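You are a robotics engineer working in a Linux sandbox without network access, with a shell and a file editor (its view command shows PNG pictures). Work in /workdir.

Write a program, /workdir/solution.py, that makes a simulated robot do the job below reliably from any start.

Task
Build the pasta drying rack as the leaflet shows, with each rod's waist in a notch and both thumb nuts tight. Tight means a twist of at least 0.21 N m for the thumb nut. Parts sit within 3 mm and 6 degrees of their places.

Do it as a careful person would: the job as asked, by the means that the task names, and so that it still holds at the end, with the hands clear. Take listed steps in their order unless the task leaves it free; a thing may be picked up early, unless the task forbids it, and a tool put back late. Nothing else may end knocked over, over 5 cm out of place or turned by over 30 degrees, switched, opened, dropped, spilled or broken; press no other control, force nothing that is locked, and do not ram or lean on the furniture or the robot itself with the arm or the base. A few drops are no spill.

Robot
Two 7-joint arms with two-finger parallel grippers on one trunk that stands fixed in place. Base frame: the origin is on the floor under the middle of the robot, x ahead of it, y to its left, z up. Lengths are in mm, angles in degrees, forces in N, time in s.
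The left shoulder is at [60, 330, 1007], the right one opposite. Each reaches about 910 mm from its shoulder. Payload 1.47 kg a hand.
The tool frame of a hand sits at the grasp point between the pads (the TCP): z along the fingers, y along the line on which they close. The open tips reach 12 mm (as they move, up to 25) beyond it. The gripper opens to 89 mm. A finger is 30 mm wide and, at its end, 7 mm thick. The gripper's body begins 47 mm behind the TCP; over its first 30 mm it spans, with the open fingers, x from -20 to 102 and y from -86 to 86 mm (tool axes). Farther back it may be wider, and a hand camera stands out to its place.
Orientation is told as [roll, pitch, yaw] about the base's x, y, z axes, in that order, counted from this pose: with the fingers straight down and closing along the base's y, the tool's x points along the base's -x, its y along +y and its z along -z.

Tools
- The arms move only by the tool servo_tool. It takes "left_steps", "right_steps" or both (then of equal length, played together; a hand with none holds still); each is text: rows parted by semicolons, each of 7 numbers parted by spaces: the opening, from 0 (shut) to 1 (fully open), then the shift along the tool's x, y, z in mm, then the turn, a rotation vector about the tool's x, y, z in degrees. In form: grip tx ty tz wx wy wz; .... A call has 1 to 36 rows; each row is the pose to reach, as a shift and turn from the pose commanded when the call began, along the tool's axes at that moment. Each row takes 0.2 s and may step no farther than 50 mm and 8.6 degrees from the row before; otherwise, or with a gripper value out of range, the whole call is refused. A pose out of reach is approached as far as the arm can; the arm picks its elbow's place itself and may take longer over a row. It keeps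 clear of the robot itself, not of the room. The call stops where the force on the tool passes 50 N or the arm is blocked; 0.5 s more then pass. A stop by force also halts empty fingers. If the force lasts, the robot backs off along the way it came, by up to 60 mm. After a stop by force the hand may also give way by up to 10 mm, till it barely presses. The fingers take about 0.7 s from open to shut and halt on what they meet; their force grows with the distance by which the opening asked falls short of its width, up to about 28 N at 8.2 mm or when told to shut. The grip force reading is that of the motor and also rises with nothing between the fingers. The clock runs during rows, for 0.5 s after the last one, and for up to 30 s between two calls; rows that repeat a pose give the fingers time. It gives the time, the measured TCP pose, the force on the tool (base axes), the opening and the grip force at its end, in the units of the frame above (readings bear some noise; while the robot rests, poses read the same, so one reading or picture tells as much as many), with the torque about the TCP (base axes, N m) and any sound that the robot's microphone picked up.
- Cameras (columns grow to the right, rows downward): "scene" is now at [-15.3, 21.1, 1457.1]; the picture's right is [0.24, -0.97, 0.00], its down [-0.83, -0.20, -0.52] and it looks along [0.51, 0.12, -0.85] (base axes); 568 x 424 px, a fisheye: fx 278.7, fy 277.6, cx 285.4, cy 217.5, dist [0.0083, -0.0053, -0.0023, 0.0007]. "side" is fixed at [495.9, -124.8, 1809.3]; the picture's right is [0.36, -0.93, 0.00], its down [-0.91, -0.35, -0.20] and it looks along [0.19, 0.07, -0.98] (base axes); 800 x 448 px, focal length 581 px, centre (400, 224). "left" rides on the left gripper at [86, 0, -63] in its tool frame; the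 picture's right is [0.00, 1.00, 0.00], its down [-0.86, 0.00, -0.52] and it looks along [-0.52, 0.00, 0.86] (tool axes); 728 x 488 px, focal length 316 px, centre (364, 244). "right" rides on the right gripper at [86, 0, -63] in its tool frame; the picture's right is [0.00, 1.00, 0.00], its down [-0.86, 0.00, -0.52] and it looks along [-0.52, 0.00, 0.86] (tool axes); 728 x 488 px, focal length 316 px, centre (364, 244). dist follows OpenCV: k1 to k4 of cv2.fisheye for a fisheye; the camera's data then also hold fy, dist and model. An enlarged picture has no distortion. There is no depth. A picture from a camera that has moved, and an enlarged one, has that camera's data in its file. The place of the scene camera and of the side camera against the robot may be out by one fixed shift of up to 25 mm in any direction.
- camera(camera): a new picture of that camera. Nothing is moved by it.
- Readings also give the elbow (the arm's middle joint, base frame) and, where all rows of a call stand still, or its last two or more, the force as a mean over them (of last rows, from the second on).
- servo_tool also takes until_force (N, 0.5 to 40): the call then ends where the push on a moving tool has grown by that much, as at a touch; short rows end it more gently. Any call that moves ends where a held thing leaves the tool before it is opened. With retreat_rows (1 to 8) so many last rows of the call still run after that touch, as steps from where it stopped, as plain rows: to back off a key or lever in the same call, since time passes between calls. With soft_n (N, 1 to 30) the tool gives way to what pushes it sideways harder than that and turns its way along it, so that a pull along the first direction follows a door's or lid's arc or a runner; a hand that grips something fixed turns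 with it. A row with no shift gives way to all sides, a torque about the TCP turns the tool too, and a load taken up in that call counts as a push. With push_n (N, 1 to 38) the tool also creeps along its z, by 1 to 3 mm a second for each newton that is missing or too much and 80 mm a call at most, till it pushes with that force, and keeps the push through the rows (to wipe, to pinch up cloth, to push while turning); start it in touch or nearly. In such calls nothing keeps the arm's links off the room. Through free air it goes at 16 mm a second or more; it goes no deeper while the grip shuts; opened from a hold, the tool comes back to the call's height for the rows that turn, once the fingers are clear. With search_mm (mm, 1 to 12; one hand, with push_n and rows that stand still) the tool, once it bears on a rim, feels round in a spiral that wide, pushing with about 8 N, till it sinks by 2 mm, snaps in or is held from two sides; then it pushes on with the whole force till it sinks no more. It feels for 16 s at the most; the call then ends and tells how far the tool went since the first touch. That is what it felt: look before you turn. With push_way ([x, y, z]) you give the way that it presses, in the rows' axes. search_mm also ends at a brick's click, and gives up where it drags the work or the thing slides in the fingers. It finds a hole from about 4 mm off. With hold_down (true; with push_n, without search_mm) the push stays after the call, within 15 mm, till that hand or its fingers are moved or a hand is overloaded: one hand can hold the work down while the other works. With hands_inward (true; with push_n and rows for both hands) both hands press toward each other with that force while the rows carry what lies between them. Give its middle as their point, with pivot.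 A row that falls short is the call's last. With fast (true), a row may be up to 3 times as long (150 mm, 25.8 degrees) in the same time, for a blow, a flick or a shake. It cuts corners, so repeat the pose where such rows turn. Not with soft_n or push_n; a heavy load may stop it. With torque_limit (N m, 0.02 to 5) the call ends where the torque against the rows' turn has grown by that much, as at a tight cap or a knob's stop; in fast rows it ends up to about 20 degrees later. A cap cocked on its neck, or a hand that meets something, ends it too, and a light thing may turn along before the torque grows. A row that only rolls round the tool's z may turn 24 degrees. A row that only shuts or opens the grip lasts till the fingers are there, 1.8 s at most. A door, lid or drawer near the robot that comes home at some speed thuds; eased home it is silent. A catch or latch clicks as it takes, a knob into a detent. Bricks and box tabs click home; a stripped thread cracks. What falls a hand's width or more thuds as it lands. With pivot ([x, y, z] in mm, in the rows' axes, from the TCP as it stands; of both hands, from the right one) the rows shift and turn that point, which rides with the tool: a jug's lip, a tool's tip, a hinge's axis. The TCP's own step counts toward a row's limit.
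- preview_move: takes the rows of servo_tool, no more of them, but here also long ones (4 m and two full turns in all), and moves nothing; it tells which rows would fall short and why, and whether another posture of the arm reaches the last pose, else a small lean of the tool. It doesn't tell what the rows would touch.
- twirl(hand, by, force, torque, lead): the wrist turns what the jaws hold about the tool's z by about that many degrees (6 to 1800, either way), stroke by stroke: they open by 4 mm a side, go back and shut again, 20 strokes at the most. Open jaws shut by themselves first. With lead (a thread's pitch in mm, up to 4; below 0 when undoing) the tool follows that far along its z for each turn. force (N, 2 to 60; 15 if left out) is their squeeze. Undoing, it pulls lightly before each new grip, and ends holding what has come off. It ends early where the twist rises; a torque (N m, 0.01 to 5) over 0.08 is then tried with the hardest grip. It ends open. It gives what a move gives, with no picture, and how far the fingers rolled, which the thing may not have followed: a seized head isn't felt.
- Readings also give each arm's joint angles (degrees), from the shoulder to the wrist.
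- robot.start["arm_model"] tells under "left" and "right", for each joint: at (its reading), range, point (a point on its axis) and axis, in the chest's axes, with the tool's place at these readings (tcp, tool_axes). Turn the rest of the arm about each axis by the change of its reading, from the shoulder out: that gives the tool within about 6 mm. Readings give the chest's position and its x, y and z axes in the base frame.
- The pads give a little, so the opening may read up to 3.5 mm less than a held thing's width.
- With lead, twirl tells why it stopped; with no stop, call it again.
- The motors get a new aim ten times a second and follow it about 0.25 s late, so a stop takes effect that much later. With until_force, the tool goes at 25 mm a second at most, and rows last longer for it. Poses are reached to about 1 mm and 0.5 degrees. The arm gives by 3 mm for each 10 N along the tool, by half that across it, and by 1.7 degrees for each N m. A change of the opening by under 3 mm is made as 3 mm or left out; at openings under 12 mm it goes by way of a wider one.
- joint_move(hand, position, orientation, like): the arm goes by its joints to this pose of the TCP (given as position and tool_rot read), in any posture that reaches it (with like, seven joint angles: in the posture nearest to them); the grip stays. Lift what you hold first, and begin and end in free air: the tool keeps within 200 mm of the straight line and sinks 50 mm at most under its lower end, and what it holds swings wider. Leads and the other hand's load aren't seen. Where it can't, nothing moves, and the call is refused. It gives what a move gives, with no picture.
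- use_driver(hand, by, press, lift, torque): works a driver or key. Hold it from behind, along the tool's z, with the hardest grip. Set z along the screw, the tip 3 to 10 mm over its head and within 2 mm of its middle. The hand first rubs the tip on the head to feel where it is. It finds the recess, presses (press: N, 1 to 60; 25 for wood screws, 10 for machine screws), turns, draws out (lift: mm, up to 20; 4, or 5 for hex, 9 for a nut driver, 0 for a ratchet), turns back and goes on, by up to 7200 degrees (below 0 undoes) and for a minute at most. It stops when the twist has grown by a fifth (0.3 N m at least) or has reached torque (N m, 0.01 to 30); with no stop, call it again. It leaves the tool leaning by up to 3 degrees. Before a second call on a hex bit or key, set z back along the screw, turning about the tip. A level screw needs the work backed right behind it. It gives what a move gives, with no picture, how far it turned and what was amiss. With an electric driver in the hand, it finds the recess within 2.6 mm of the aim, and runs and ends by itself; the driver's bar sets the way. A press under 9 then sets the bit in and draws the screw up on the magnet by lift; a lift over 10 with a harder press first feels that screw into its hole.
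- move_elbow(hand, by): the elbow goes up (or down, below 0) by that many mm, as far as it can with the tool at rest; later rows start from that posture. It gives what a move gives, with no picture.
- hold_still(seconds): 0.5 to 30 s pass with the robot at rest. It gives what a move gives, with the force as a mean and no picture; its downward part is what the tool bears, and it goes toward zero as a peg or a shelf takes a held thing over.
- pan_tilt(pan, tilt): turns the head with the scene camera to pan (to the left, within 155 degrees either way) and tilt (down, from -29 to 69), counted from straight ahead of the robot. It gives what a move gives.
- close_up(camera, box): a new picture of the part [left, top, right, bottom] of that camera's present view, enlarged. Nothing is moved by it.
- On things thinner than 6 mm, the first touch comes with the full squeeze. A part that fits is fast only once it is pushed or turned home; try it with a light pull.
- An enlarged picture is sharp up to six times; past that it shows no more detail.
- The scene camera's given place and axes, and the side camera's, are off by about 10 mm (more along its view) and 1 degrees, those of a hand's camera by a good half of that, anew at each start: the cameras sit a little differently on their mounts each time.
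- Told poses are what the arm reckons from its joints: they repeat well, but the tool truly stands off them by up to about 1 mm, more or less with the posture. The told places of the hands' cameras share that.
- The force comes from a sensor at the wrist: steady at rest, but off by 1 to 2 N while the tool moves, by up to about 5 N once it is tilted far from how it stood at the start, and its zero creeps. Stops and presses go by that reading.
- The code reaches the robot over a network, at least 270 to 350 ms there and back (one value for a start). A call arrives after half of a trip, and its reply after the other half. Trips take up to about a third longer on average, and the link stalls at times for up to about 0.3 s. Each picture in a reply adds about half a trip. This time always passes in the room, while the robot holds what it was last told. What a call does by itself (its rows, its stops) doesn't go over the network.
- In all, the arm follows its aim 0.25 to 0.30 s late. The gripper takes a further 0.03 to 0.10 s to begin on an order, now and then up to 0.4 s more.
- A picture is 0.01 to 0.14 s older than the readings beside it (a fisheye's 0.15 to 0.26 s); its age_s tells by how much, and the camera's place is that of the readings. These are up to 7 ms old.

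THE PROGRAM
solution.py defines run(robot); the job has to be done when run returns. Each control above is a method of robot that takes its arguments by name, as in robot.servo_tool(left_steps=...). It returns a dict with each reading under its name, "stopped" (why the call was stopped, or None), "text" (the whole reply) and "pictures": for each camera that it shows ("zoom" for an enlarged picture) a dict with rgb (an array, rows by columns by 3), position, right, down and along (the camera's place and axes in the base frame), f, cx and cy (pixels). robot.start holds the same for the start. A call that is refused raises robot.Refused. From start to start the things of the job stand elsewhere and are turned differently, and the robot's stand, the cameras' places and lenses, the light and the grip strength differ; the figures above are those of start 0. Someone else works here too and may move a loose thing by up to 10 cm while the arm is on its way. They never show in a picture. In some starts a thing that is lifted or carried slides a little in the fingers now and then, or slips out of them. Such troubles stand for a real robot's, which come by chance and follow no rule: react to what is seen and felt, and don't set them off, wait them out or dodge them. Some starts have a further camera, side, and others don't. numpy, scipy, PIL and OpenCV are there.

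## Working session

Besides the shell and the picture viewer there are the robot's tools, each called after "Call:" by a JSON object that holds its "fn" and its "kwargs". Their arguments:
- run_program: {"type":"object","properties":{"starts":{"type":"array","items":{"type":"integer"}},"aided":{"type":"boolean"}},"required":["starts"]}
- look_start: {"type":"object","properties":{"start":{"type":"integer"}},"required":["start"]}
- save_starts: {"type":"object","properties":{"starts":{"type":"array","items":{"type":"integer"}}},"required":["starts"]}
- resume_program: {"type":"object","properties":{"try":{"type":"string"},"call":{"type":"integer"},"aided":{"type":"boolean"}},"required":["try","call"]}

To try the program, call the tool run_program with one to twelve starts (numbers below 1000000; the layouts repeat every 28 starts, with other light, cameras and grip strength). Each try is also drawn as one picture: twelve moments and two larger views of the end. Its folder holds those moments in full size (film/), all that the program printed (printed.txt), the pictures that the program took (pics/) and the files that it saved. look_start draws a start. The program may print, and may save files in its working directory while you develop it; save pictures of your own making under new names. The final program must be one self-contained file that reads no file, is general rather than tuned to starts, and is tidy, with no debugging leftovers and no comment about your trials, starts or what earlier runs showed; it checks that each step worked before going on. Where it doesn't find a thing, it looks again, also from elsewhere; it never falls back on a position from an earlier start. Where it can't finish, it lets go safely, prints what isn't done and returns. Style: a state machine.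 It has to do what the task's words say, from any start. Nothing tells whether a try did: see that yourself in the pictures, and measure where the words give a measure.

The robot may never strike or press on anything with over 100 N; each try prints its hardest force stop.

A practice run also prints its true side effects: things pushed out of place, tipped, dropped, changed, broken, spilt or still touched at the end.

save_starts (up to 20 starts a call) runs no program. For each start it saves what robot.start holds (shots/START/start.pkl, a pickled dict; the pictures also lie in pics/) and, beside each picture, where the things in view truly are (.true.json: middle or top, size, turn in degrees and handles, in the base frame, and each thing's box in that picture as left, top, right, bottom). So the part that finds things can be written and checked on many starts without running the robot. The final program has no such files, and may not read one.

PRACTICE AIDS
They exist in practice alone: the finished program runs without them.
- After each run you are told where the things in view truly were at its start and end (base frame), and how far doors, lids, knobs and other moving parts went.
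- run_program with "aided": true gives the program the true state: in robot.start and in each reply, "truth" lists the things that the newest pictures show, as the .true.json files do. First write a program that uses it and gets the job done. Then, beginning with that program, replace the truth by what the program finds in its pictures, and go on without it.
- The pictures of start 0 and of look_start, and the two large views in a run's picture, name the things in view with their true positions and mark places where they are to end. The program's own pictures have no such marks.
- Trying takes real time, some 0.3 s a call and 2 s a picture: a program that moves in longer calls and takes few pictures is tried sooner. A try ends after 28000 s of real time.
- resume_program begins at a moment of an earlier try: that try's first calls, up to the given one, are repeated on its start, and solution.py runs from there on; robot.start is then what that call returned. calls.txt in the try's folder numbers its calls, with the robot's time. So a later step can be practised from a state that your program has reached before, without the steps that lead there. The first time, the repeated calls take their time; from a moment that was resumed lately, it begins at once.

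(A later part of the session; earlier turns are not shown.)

```bash
cd /workdir; ls; wc -l src/*.py; cat build.sh; cat src/a_geometry.py src/b_shapes.py
```

```text
ba.pkl
build.sh
dev.py
dev_core.py
ed.py
fing_lines.npy
lg.sh
mont.py
mounts.pkl
old
pics
runs
shots
snap.py
solution.py
src
start0
suffix.py
t1.py
t10.py
t11.py
t12.out
t12.py
t12a.out
t12b.out
t12w.py
t13.py
t14.py
t15.py
t16.py
t17.py
t2.py
t20.py
t21.py
t22.py
t23.py
t24.py
t25.py
t26.py
t27.py
t28.py
t29.py
t3.py
t30.py
t31.py
t32.py
t33.py
t34.py
t35.py
t36.py
t37.py
t38.py
t39.py
t4.py
t40.py
t41.py
t42.py
t43.py
t44.py
t45.py
t46.py
t47.py
t48.py
t49.py
t5.py
t50.py
t51.py
t52.py
t53.py
t6.py
t7.py
t8.py
t9.py
tab.py
v
vv.py
x1.py
x2.py
x3.py
x4.py
x5.py
x6.py
x7.py
   181 src/a_geometry.py
   188 src/b_shapes.py
   375 src/c_vision.py
   274 src/d_world.py
   486 src/e_arm.py
   354 src/f_plan.py
   328 src/g_job.py
    97 src/old_a.py
   113 src/old_b.py
  2396 total
#!/bin/bash
# build.sh [final] | [EXP=file.py] build.sh dev [RESUME_PKL] [STOP_LAMBDA]
cd /workdir
cat src/[a-h]_*.py > solution.py
if [ "$1" = dev ]; then
  cat suffix.py >> solution.py
  if [ -n "$2" ]; then echo "RESUME = '/workdir/$2'" >> solution.py; else echo "RESUME = None" >> solution.py; fi
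  echo "STOP = ${3:-None}" >> solution.py
  if [ -n "$EXP" ]; then cat $EXP >> solution.py; fi
fi
python3 -c "import ast;ast.parse(open('solution.py').read())" && wc -l solution.py
"""Builds the pasta drying rack: posts, beam, rods, clamp rail and thumb nuts, in the leaflet's order.

The hands' cameras find the parts by fitting their known edges to the pictures. A planner picks a hand,
a grasp and a free path for each part, and sets a part down anew where no grasp leads to its place.
A state machine runs the steps, checks each one, and surveys the table again after any setback.
Lengths are in mm, angles in degrees, and poses are 4x4 matrices in the robot's base frame.
"""

from collections import namedtuple
from contextlib import suppress
from itertools import chain, islice, product

import cv2
import numpy as np
from scipy.spatial.transform import Rotation

X, Y, Z = np.eye(3)
SAME = np.eye(4)


class Setback(Exception):
    """A step did not work."""


# ================================================================ geometry

def length(vectors):
    return np.linalg.norm(vectors, axis=-1)


def dot(a, b):
    return np.sum(a * b, axis=-1)


def unit(vectors):
    return vectors / np.maximum(length(vectors), 1e-9)[..., None]


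def across(vectors, axes):
    """The direction of each vector once its share along the axis is taken away."""
    return unit(vectors - dot(vectors, axes)[..., None] * axes)


def angle_between(a, b):
    return np.degrees(np.arccos(np.clip(dot(unit(a), unit(b)), -1, 1)))


def bearing(vectors):
    return np.degrees(np.arctan2(vectors[..., 1], vectors[..., 0]))


def wrap(degrees, period=360.0):
    return (degrees + period / 2) % period - period / 2


def ramp(value, zero, one):
    return np.clip((value - zero) / (one - zero), 0, 1)


def shift(vectors):
    poses = np.tile(SAME, np.shape(vectors)[:-1] + (1, 1))
    poses[..., :3, 3] = vectors
    return poses


def spin(vectors):
    """The poses of rotation vectors."""
    poses = np.tile(SAME, np.shape(vectors)[:-1] + (1, 1))
    turns = Rotation.from_rotvec(np.reshape(vectors, (-1, 3)), degrees=True)
    poses[..., :3, :3] = turns.as_matrix().reshape(poses[..., :3, :3].shape)
    return poses


def turn(axis, degrees):
    return spin(np.multiply.outer(degrees, axis))


def rotation_vector(poses):
    return Rotation.from_matrix(poses[..., :3, :3]).as_rotvec(degrees=True)


def frame(x, z, origin=(0, 0, 0)):
    """The pose with this x axis, and with its z axis as near to the given one as can be."""
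    x = unit(np.asarray(x, float))
    z = across(np.asarray(z, float), x)
    pose = shift(origin)
    pose[:3, :3] = np.stack([x, np.cross(z, x), z], 1)
    return pose


def inverse(poses):
    return np.linalg.inv(poses)


def place(poses):
    return poses[..., :3, 3]


def axis(poses, index):
    return poses[..., :3, index]


def carry(pose, points):
    return points @ pose[:3, :3].T + pose[:3, 3]


def is_near(pose, other, distance, angle):
    error = inverse(pose) @ other
    return length(place(error)) < distance and length(rotation_vector(error)) < angle


def between(start, end, shares):
    """The poses at so much of the straight way from one pose to another."""
    change = inverse(start) @ end
    return start @ shift(shares * place(change)) @ spin(shares * rotation_vector(change))


class Boxes:
    """A set of boxes, by the poses of their middles and their half sizes."""

    FAR = 40.0

    def __init__(self, poses=(), halves=()):
        self.poses, self.halves = np.reshape(poses, (-1, 4, 4)), np.reshape(halves, (-1, 3))

    @staticmethod
    def spanning(*spans):
        """Boxes from their ranges along x, y and z."""
        spans = np.array(spans, float)
        return Boxes(shift(spans.mean(2)), np.abs(np.diff(spans)) / 2)

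    def __add__(self, other):
        return Boxes(np.concatenate([self.poses, other.poses]), np.concatenate([self.halves, other.halves]))

    def at(self, poses):
        """A copy of the set at each of the poses."""
        poses = np.reshape(poses, (-1, 1, 4, 4))
        return Boxes(poses @ self.poses, np.tile(self.halves, (len(poses), 1)))

    def grown(self, margin):
        return Boxes(self.poses, self.halves + margin)

    def corners(self):
        signs = np.array(list(product((-1, 1), repeat=3)))
        local = signs * self.halves[:, None]
        return np.einsum("nij,nkj->nki", self.poses[:, :3, :3], local) + place(self.poses)[:, None]

    def extents(self):
        return np.einsum("nij,nj->ni", np.abs(self.poses[:, :3, :3]), self.halves)

    def gaps(self, other):
        """Each box's gap to another set, by separating axes: below zero where they overlap, FAR at most."""
        apart = np.abs(place(self.poses)[:, None] - place(other.poses)) - self.extents()[:, None] - other.extents()
        i, j = np.nonzero(apart.max(2) < self.FAR)
        back = self.poses[i, :3, :3].transpose(0, 2, 1)
        r = back @ other.poses[j, :3, :3]
        t = np.einsum("nij,nj->ni", back, place(other.poses)[j] - place(self.poses)[i])
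        size, a, b = np.abs(r), self.halves[i], other.halves[j]
        one, two = [1, 2, 0], [2, 0, 1]
        own_faces = np.abs(t) - a - np.einsum("nij,nj->ni", size, b)
        other_faces = np.abs(np.einsum("nij,ni->nj", r, t)) - b - np.einsum("nij,ni->nj", size, a)
        edges = (np.abs(t[:, two, None] * r[:, one] - t[:, one, None] * r[:, two])
                 - a[:, one, None] * size[:, two] - a[:, two, None] * size[:, one]
                 - b[:, None, one] * size[:, :, two] - b[:, None, two] * size[:, :, one] - 1e-3)
        edges /= np.sqrt(np.maximum(1 - r ** 2, 1e-12))
        gaps = np.full(len(self.poses), self.FAR)
        np.minimum.at(gaps, i, np.hstack([own_faces, other_faces, edges.reshape(-1, 9), apart[i, j]]).max(1))
        return gaps

    def gap(self, other):
        return self.gaps(other).min()

    def hide(self, eye, points):
        """Which of the points these boxes hide from the eye."""
        turns = self.poses[:, :3, :3]
        start = np.einsum("nji,nj->ni", turns, eye - place(self.poses))[:, None]
        rays = (points - eye) @ turns
        rays[np.abs(rays) < 1e-6] = 1e-6
        first, second = (-self.halves[:, None] - start) / rays, (self.halves[:, None] - start) / rays
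        enter, leave = np.minimum(first, second).max(2), np.maximum(first, second).min(2)
        return ((enter < leave) & (leave > 0) & (enter < 1)).any(0)


# ================================================================ the shapes of things

TABLE_TOP = 740.0
STUD_OFFSET = 118.0     # from the rack's middle to a mortise, a stud or a hole
MORTISE_HALF = 11.55
MORTISE_DEPTH = 22.0
STUD_TIP = 142.5        # from the middle of a post's wood
NUT_RUN = 6.0           # how far a nut runs down its stud
HOLES = np.outer((-STUD_OFFSET, STUD_OFFSET), X)
NOTCHES = 27.0 * (np.arange(8) - 3.5)

# An edge is a set of samples. Each is a row of its point, its tangent, the normals of its two faces, and the radius
# of the surface there: none at a sharp edge, while a rounded one shows only as an outline.


def line_edge(start, end, normal_a, normal_b, radius=0.0, spacing=3.0):
    start, end = np.array(start, float), np.array(end, float)
    count = max(2, int(length(end - start) / spacing))
    points = start + np.outer((np.arange(count) + 0.5) / count, end - start)
    return np.hstack([points, np.tile(np.r_[unit(end - start), unit(normal_a), unit(normal_b), radius], (count, 1))])


def rectangle_edges(x_range, y_range, z, face=1, wall=1, trim=1.0, spacing=3.0):
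    """The rim of a level rectangle: face is -1 for an underside, wall is -1 for an opening."""
    (x0, x1), (y0, y1) = x_range, y_range
    edges = []
    for sign, x, y in ((-1, x0, y0), (1, x1, y1)):
        edges.append(line_edge((x0 + trim, y, z), (x1 - trim, y, z), face * Z, wall * sign * Y, 0, spacing))
        edges.append(line_edge((x, y0 + trim, z), (x, y1 - trim, z), face * Z, wall * sign * X, 0, spacing / 2))
    return edges


def spokes(along, count, phase=0.0):
    return turn(along, (np.arange(count) + phase) * 360 / count)[:, :3, :3] @ np.roll(along, 1)


def ring_edge(centre, facing, radius, wall=1.0, count=24):
    """The rim of a disc, or with wall below 0 of a hole. The nearer wall is to 0, the less it shows from behind."""
    out = spokes(facing, count)
    return np.hstack([centre + radius * out, np.cross(facing, out), np.tile(facing, (count, 1)),
                      wall * out + np.sqrt(1 - wall ** 2) * facing, np.zeros((count, 1))])


def cylinder_edges(along, span, radius, spacing=3.0, sides=36):
    return [line_edge(span[0] * along + radius * out, span[1] * along + radius * out, before, after, radius, spacing)
            for out, before, after in zip(*(spokes(along, sides, phase) for phase in (0, -0.5, 0.5)))]


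class Shape:
    """A kind of thing. Its x axis runs along it; the z axis of a nut, beam or rail points up in the rack."""

    def __init__(self, name, material, half, edges, extra=(), symmetries=(SAME,)):
        self.name, self.material, self.half = name, material, np.array(half, float)
        self.edges = np.vstack(edges)
        self.boxes = Boxes.spanning([(-h, h) for h in half], *extra)
        self.symmetries = np.reshape(symmetries, (-1, 4, 4))
        steps = [np.linspace(-0.6 * h, 0.6 * h, 3 + int(h / 10)) for h in half[:2]]
        self.core = np.array([(x, y, 0) for x, y in product(*steps)])


def base_shape():
    edges = rectangle_edges((-140, 140), (-75, 75), 14, trim=20, spacing=5)
    for x in (-STUD_OFFSET, STUD_OFFSET):
        edges += rectangle_edges((x - MORTISE_HALF, x + MORTISE_HALF), (-MORTISE_HALF, MORTISE_HALF), 14,
                                 wall=-1, trim=2, spacing=2)
    return Shape("base", "dark", (140, 75, 14), edges)


def board_shape(name, ridges, y_range, top):
    edges = rectangle_edges((-155, 155), (-130, 130), 6, trim=12, spacing=8)
    return Shape(name, "board", (155, 130, 6), edges, [((x - 5, x + 5), y_range, (6, top)) for x in ridges])


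def post_shape():
    edges = []
    for a, b in ((Y, Z), (Z, -Y), (-Y, -Z), (-Z, Y)):
        edges.append(line_edge(11 * (a + b) - 98 * X, 11 * (a + b) + 101 * X, a, b))
        edges.append(line_edge(11 * a - 9 * b + 102.5 * X, 11 * a + 9 * b + 102.5 * X, a, X, spacing=1.5))
        edges.append(line_edge(11 * a - 8 * b - 100.5 * X, 11 * a + 8 * b - 100.5 * X, a, a - X, spacing=2))
        edges.append(line_edge(9 * a - 8 * b - 102.5 * X, 9 * a + 8 * b - 102.5 * X, a - X, -X, spacing=2))
    stud = ((102.5, STUD_TIP), (-3, 3), (-3, 3))
    return Shape("post", "light", (102.5, 11, 11), edges, [stud], turn(X, np.arange(4) * 90))


def hole_edges(half_height):
    return [ring_edge(hole + half_height * up, up, 3.7, -0.2) for hole in HOLES for up in (Z, -Z)]


def beam_shape():
    edges = rectangle_edges((-133, 133), (-15, 15), -10, face=-1) + hole_edges(10)
    for start, end in zip(np.r_[-133, NOTCHES + 6.0], np.r_[NOTCHES - 6.0, 133]):
        edges += rectangle_edges((start, end), (-15, 15), 10, trim=1.5)
    return Shape("beam", "dark", (133, 15, 10), edges, symmetries=turn(Z, [0, 180]))


def rail_shape():
    edges = hole_edges(6)
    for face in (1, -1):
        edges += rectangle_edges((-133, 133), (-13, 13), 6 * face, face)
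    return Shape("rail", "dark", (133, 13, 6), edges, symmetries=turn(Z, [[0], [180]]) @ turn(X, [0, 180]))


def rod_shape():
    """Its outline darkens toward the rim, and so shows a little thinner than it is."""
    edges = cylinder_edges(X, (-15, 15), 3.7)
    for way in (X, -X):
        edges += cylinder_edges(way, (19, 117), 5.7, spacing=4)
        edges += [ring_edge(120 * way, way, 5.0), ring_edge(18 * way, -way, 6.0)]
    return Shape("rod", "light", (120, 6, 6), edges,
                 symmetries=turn(Z, [[0], [180]]) @ turn(X, np.arange(-40, 41, 10)))


def nut_shape():
    """The origin is the middle of the knurl; the collar is below it."""
    edges = cylinder_edges(Z, (-5, 5), 13.7, spacing=1.5)
    edges += [ring_edge(5.4 * Z, Z, 13.3, count=48), ring_edge(-5.4 * Z, -Z, 13.3, count=48),
              ring_edge(-9.8 * Z, -Z, 7.8, 0.6), ring_edge(6 * Z, Z, 3.1, -0.2), ring_edge(-10 * Z, -Z, 3.1, -0.2)]
    collar = ((-8, 8), (-8, 8), (-10, -6))
    return Shape("nut", "brass", (14, 14, 6), edges, [collar], turn(Z, np.arange(24) * 15))


BASE, POST, BEAM, RAIL, ROD, NUT = base_shape(), post_shape(), beam_shape(), rail_shape(), rod_shape(), nut_shape()
STUD_END = Shape("stud", "steel", (0.5, 2, 2), [ring_edge(0 * X, X, 2.1, count=32)])
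FRAME_BOARD = board_shape("frame board", (-75, 55), (-82, 125), 14)
ROD_BOARD = board_shape("rod board", (-85, 85), (-129, 129), 22)


class Thing:
    def __init__(self, shape, pose):
        self.shape, self.pose = shape, pose
        self.examined = False   # whether it has been looked at from close by where it lies

    def boxes(self):
        return self.shape.boxes.at(self.pose)


def boxes_of(things):
    return sum((thing.boxes() for thing in things), Boxes())


# ================================================================ the gripper's shape

FULL_OPENING = 88.7
FINGER_HALF = 16.0
CAMERA_MOUNT = shift((86, 0, -63)) @ frame(Y, (-0.5173, 0, 0.8558))


def fingertip(opening):
    """How far the fingertips reach beyond the TCP."""
    return np.sqrt(55.0 ** 2 - (opening / 2 - 8.9) ** 2) - 30.0


def finger_boxes(opening):
    y, z = opening / 2, fingertip(opening)
    pieces = ((FINGER_HALF, 0, 7, 38, 0), (9, 7, 14, 40, 15), (19, 3, 30, 75, 39))
    return Boxes.spanning(*[((-half, half), (side * (y + inner), side * (y + outer)), (z - back, z - front))
                            for half, inner, outer, back, front in pieces for side in (-1, 1)])


def body_boxes(opening):
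    links = max(opening / 2 + 42, 60)
    return Boxes.spanning(((-20, 20), (-links, links), (-100, -47)),
                          ((-40, 40), (-45, 45), (-170, -80)),
                          ((-58, -40), (-18, 18), (-130, -80)),
                          ((-47, 47), (-47, 47), (-250, -170)))


CAMERA_BOX = Boxes.spanning(((40, 104), (-25, 25), (-115, -45)))


def open_fingers_shape():
    """The outline of the open fingers as their camera sees it, in the tool frame."""
    lines = (((16.37, -51.12, -6.9), (16.58, -50.93, 5.98)), ((8.36, -58.14, -24.41), (8.82, -57.68, -4.56)),
             ((15.65, -50.47, 9.34), (15.54, -46.56, 9.41)), ((9.86, -44.34, 9.77), (-10.3, -44.21, 9.55)),
             ((-13.94, -44.26, 5.53), (-13.97, -44.21, -24.3)))
    edges = []
    for line, side in product(lines, (1, -1)):
        start, end = np.array(line) * (1, side, 1)
        eye = across(place(CAMERA_MOUNT) - start, unit(end - start))
        out = side * np.cross(eye, unit(end - start))
        edges.append(line_edge(start, end, out + eye, out - eye, 0.01, length(end - start) / 12))
    return Shape("fingers", "black", (16, 58, 12), edges)


OPEN_FINGERS = open_fingers_shape()
FINGER_PLATES = Boxes.spanning(*[((0, 17.5), (side * 44, side * 52.1), (-40, -8.5)) for side in (-1, 1)])
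```

```bash
cd /workdir; cat src/d_world.py
```

```text
# ================================================================ what is known of the table and the rack

BERTH, BERTH_SLACK = 602.0, 10.0    # how far ahead the base may stand for an upright hand to reach the studs
STUD_PLAY = 1.3     # how far the end of a stud may be from where the wood round it puts it
ORDER = (POST, BEAM, ROD, RAIL, NUT)
FURNITURE = Boxes.spanning(((470, 1300), (-1100, 800), (0, TABLE_TOP)),        # the table
                           ((935, 1300), (-1100, 800), (TABLE_TOP, 1000)),     # the leaflet at its back
                           ((-200, 150), (-450, 450), (0, 950)),               # the robot's trunk
                           ((-120, 80), (-110, 110), (950, 1560)))             # its head


class Slot:
    """A place in the rack. Its side, or notch, counts along the base toward the robot's left."""

    def __init__(self, shape, offset=0.0):
        self.shape, self.offset, self.thing = shape, offset, None
        self.turned, self.tight = 0.0, False    # how far a nut has been turned on its stud, and whether it is home

    def __str__(self):
        if self.shape is ROD:
            return f"rod {int(np.argmin(np.abs(NOTCHES - self.offset))) + 1}"
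        return {-1: "right ", 0: "", 1: "left "}[np.sign(self.offset)] + self.shape.name

    def done(self):
        return self.thing is not None and (self.tight or self.shape is not NUT)


class World:
    def __init__(self):
        self.base, self.boards, self.loose = None, [], []
        self.slots = ([Slot(POST, STUD_OFFSET), Slot(POST, -STUD_OFFSET), Slot(BEAM)]
                      + [Slot(ROD, offset) for offset in NOTCHES]
                      + [Slot(RAIL), Slot(NUT, -STUD_OFFSET), Slot(NUT, STUD_OFFSET)])
        self.outline = self.room = None

    def built(self, *shapes):
        return [slot.thing for slot in self.slots if slot.thing and (not shapes or slot.shape in shapes)]

    def rack(self):
        return [self.base] + self.built() if self.base else []

    def things(self):
        return self.rack() + self.boards + self.loose

    def others(self, *but):
        return boxes_of(thing for thing in self.things() if thing not in but)

    def obstacles(self, *but):
        return FURNITURE + self.others(*but)

    def open_slots(self):
        """The slots of the leaflet's step that is due."""
        left = [slot for slot in self.slots if not slot.done()]
        return [slot for slot in left if slot.shape is left[0].shape]

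    def missing(self, shape):
        """How many parts of a shape are neither in the rack nor known to lie somewhere."""
        wanted = sum(slot.shape is shape for slot in self.slots)
        return wanted - sum(thing.shape is shape for thing in self.things())

    def stud_tip(self, offset):
        post = next(slot.thing for slot in self.slots if slot.shape is POST and slot.offset == offset)
        return carry(post.pose, STUD_TIP * X)

    def seat(self, slot):
        """Where a slot's part belongs, going by the parts that bear it."""
        if slot.shape is POST:
            return self.base.pose @ frame(Z, X, (slot.offset, 0, BASE.half[2] - MORTISE_DEPTH + POST.half[0]))
        if slot.shape is ROD:
            return self.built(BEAM)[0].pose @ frame(Y, Z, (slot.offset, 0, 5))
        left, right = self.stud_tip(STUD_OFFSET), self.stud_tip(-STUD_OFFSET)
        middle = (left + right) / 2 if slot.shape is not NUT else self.stud_tip(slot.offset)
        below_tips = {BEAM: 30.0, RAIL: 14.0, NUT: -2.0}[slot.shape]
        return frame((left - right) * (1, 1, 0), Z, middle - below_tips * Z)

    def sits(self, slot, pose):
        """Whether a part at this pose is in its seat, or a nut anywhere on its stud."""
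        seat = self.seat(slot)
        off = place(pose) - place(seat)
        if slot.shape is NUT:
            return length(off[:2]) < 2.8 and -4.5 < off[2] < 3 + NUT_RUN
        slant = abs(wrap(angle_between(axis(pose, 0), axis(seat, 0)), 180))
        return length(off[:2]) < 2.8 and -4.5 < off[2] < (4.5 if slot.shape is ROD else 3) and slant < 4

    def seated(self, slot, pose):
        """The pose of a part that sits. Unlike its place on the level, a frame part's height leaves no play."""
        if slot.shape in (ROD, NUT):
            return pose
        pose = pose if slot.shape is POST else levelled(pose, 45)
        return shift((place(self.seat(slot)) - place(pose)) * Z) @ pose

    def put_in(self, slot, thing):
        self.loose.remove(thing)
        slot.thing, thing.pose = thing, self.seated(slot, thing.pose)

    def bearers(self, slot):
        """The parts that show where a slot is."""
        return {POST: [self.base], BEAM: self.built(POST), NUT: self.built(RAIL)}.get(slot.shape, self.built(BEAM))

    def marks(self, slot):
        """The spots to look at for a slot: its mortise, its notch or its studs, each as a few points round it."""
        if slot.shape is POST:
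            middles = [carry(self.base.pose, np.array([slot.offset, 0, BASE.half[2]]))]
        elif slot.shape is ROD:
            middles = [place(self.seat(slot)) + 5 * Z]
        else:
            offsets = [slot.offset] if slot.shape is NUT else [-STUD_OFFSET, STUD_OFFSET]
            middles = [self.stud_tip(offset) - (40 if slot.shape is BEAM else 8) * Z for offset in offsets]
        square = np.array(list(product((-12, 0, 12), (-12, 0, 12), [1])))
        return [middle + square @ self.base.pose[:3, :3].T for middle in middles]

    def is_berthed(self):
        return self.base.pose[0, 3] < BERTH + BERTH_SLACK

    def ground(self, points):
        """The height of the table or the board under each point."""
        boxes = boxes_of(self.boards)
        local = np.einsum("nji,nmj->nmi", boxes.poses[:, :3, :3], points - place(boxes.poses)[:, None])
        under = (np.abs(local[..., :2]) < boxes.halves[:, None, :2]).all(2)
        return np.max(under * (place(boxes.poses) + boxes.halves)[:, 2:], 0, initial=TABLE_TOP)

    def rack_zone(self):
        """The room that the base needs to come to its berth, and the hands need round it."""
        x, y, _ = place(self.base.pose)
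        zone = Boxes.spanning(((-145, 145), (-80, 80), (-14, 200))).at(self.base.pose)
        if not self.is_berthed():
            zone += Boxes.spanning(((BERTH - 90, x + 90), (y - 160, y + 160), (TABLE_TOP, TABLE_TOP + 60)))
        return zone

    def move_rack(self, move):
        for thing in self.rack():
            thing.pose = move @ thing.pose

    def place_rack(self, views, bearers, reach):
        """Takes the rack's pose from views of some of its parts. What stands on the base may also sway a little."""
        height = 1.5 if len(views) > 1 else 0.1
        frame_parts, top = [self.base] + self.built(POST, BEAM, RAIL), self.built(BEAM, RAIL)
        freedom = (reach, reach, height, .01, .01, reach / (12 if top else 4))
        self.move_rack(fit(views, frame_parts, freedom, self.others(*frame_parts), reach))
        if top:
            sway = fit(views, top, (2, 2, 1, .01, .01, .5), self.others(*top), 3)
            for thing in self.built():
                thing.pose = sway @ thing.pose
        for post in self.built(POST):
            if top:     # its stud stands in a hole of the topmost part
                to_holes = carry(top[-1].pose, HOLES) - carry(post.pose, STUD_TIP * X)
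                post.pose = shift(min(to_holes, key=length) * (1, 1, 0)) @ post.pose
            else:
                foot = shift(carry(post.pose, -POST.half[0] * X))
                post.pose = fit(views, [post], (.4, .4, .01, .7, .7, 2), self.others(post), 3, foot) @ post.pose
            end = Thing(STUD_END, post.pose @ shift(STUD_TIP * X))
            play = fit(views, [end], (.6, .6, .01, .001, .001, .001), self.others(post), 1.5)
            if length(place(play)) < STUD_PLAY:
                post.pose = play @ post.pose
        if any(likeness(views, thing, self.others(thing)) < SURE * 0.8 for thing in bearers):
            raise Setback(f"the {bearers[0].shape.name} is not where it was seen")

    # ---- reading a survey

    def read_table(self, chart):
        """The outline of the table top."""
        grey, _ = chart.layer(["table"], TABLE_TOP)
        grey = cv2.morphologyEx((grey > 0.6).astype(np.uint8), cv2.MORPH_OPEN, np.ones((5, 5)))
        count, labels, stats, _ = cv2.connectedComponentsWithStats(grey)
        patches = [label for label in range(1, count) if stats[label, cv2.CC_STAT_AREA] > 4000]
        if not patches:
            raise Setback("the table is not in view")
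        self.outline = np.zeros_like(grey)
        cv2.fillConvexPoly(self.outline, cv2.convexHull(cv2.findNonZero(np.isin(labels, patches).astype(np.uint8))), 1)

    def read_room(self, chart):
        """How far each spot of the table is from its edge and from things that are no part of the job."""
        grey, shown = chart.layer(["table"], TABLE_TOP, self.others().grown(8))
        foreign = cv2.morphologyEx(((grey < 0.3) & shown).astype(np.uint8), cv2.MORPH_OPEN, np.ones((11, 11)))
        free = np.pad((self.outline > foreign).astype(np.uint8), 1)
        self.room = cv2.distanceTransform(free, cv2.DIST_L2, 5)[1:-1, 1:-1] * Chart.CELL

    def room_at(self, points):
        cells = (points[..., :2] - Chart.POINTS[0, 0, :2]) / Chart.CELL
        return sample(self.room, cells.reshape(1, -1, 2)[..., ::-1]).reshape(points.shape[:-1])

    def find(self, chart, shape, count, heights, sure=SURE):
        """Up to so many things of a shape that the chart shows and that are not yet known."""
        region = (cv2.dilate(self.outline, np.ones((15, 15))) if shape is NUT else self.outline) > 0
        known, in_the_way, trials, found = self.others(), self.others(self.base, *self.boards), [], []
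        for height in heights if count else ():
            for pose in chart.candidates(shape, height, in_the_way, region, count + 3):
                if shape is POST:
                    pose = max((pose, pose @ turn(Z, 180)), key=lambda p: stud_contrast(chart.views, p))
                for way in turn(X, [0, 90, 180, 270]) if shape is BEAM else [SAME]:
                    trials += locate_near(chart.views, shape, pose @ way, known)
        for score, thing in sorted(trials, key=lambda trial: -trial[0]):
            # Seen from above, a poor fit of one thing at a wrong height would pass for a second one.
            column = Boxes(thing.pose, shape.half + 20 * np.abs(thing.pose[2, :3]))
            apart = thing.boxes().gap(FURNITURE + self.others(*self.boards)) > -5 and column.gap(boxes_of(found)) > -5
            if score > sure and apart and len(found) < count:
                found.append(thing)
        return found

    def read_base(self, chart):
        """Finds the base, and with it what is built on it. Tells whether it has."""
        views, before = chart.views, self.base
        if self.outline is None:
            self.read_table(chart)
        self.loose = []
        if before:
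            self.move_rack(fit(views, self.rack(), (10, 10, .5, .01, .01, 3), reach=10))
            if likeness(views, before, self.others(before)) > SURE:
                return True
        self.base = None
        found = self.find(chart, BASE, 1, [TABLE_TOP + 2 * BASE.half[2] - 4])
        self.base = before
        if found:
            pose = found[0].pose @ turn(Z, 0 if found[0].pose[1, 0] > 0 else 180)
            self.base = before or Thing(BASE, pose)
            self.move_rack(pose @ inverse(self.base.pose))
        return bool(found)

    def read_rack(self, views):
        """Keeps of the rack what close views show in its place, or what bears such a part."""
        for shape in reversed(ORDER):
            for slot in self.slots:
                if slot.shape is shape and slot.thing and not slot.tight:
                    self.read_seat(slot, views, SURE * 0.7)
            if self.built(shape) or (self.loose and shape is not RAIL):
                return

    def read_seat(self, slot, views, sure):
        """Takes from the views what is in a slot. A part that is there but not seated counts as loose."""
        thing, slot.thing = slot.thing or Thing(slot.shape, self.seat(slot)), None
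        if refit(views, thing, self.others()) > sure:
            self.loose.append(thing)
            if slot.shape is NUT or self.sits(slot, thing.pose):
                self.put_in(slot, thing)

    def holds(self, slot, views):
        """Whether the views show a slot's part in its seat. Its pose is taken from them if so."""
        trial = Thing(slot.shape, slot.thing.pose)
        if refit(views, trial, self.others(slot.thing)) < SURE * 0.7 or not self.sits(slot, trial.pose):
            return False
        slot.thing.pose = self.seated(slot, trial.pose)
        return True

    def gather(self, chart, shapes, heights, rack_views):
        """Seeks parts where they are likeliest to lie, then in seats that they may have dropped into, then anywhere."""
        for shape in shapes:
            self.loose += self.find(chart, shape, self.missing(shape), heights[:1], PLAIN)
        for slot in self.slots:
            if rack_views and slot in self.open_slots() and not slot.thing and self.missing(slot.shape):
                self.read_seat(slot, rack_views, SURE * 1.3)
        for shape in 2 * shapes:
            self.loose += self.find(chart, shape, self.missing(shape), heights)

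    def read_parts(self, chart, rack_views):
        """Takes stock of the boards and the loose parts. Tells whether they all show plainly."""
        former, self.boards = self.boards, []
        heights = [TABLE_TOP + above for above in (32, 12)] + [place(t.pose)[2] + 18 for t in self.built(BEAM)]
        self.gather(chart, (BEAM, RAIL, POST, ROD), heights, rack_views)
        self.read_boards(chart, former)
        self.gather(chart, (NUT,), [TABLE_TOP + 18] + heights, rack_views)
        self.read_room(chart)
        plain = all(likeness(chart.views, thing, self.others(thing)) > PLAIN for thing in self.loose)
        return plain and not any(map(self.missing, ORDER))

    def read_boards(self, chart, former):
        boards = self.find(chart, FRAME_BOARD, 2, [TABLE_TOP + 8])
        marks = [t for t in former if t.shape is ROD_BOARD] or [t for t in self.loose if t.shape is ROD]
        for board in boards:
            board.pose = frame(axis(board.pose, 0) * (1, 1, 0), Z, place(board.pose) * (1, 1, 0) + (TABLE_TOP + 6) * Z)
            if marks and np.median([length(place(mark.pose) - place(board.pose)) for mark in marks]) < 200:
                board.shape = ROD_BOARD
        self.boards = boards + [old for old in former if all(old.shape is not new.shape for new in boards)]
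```

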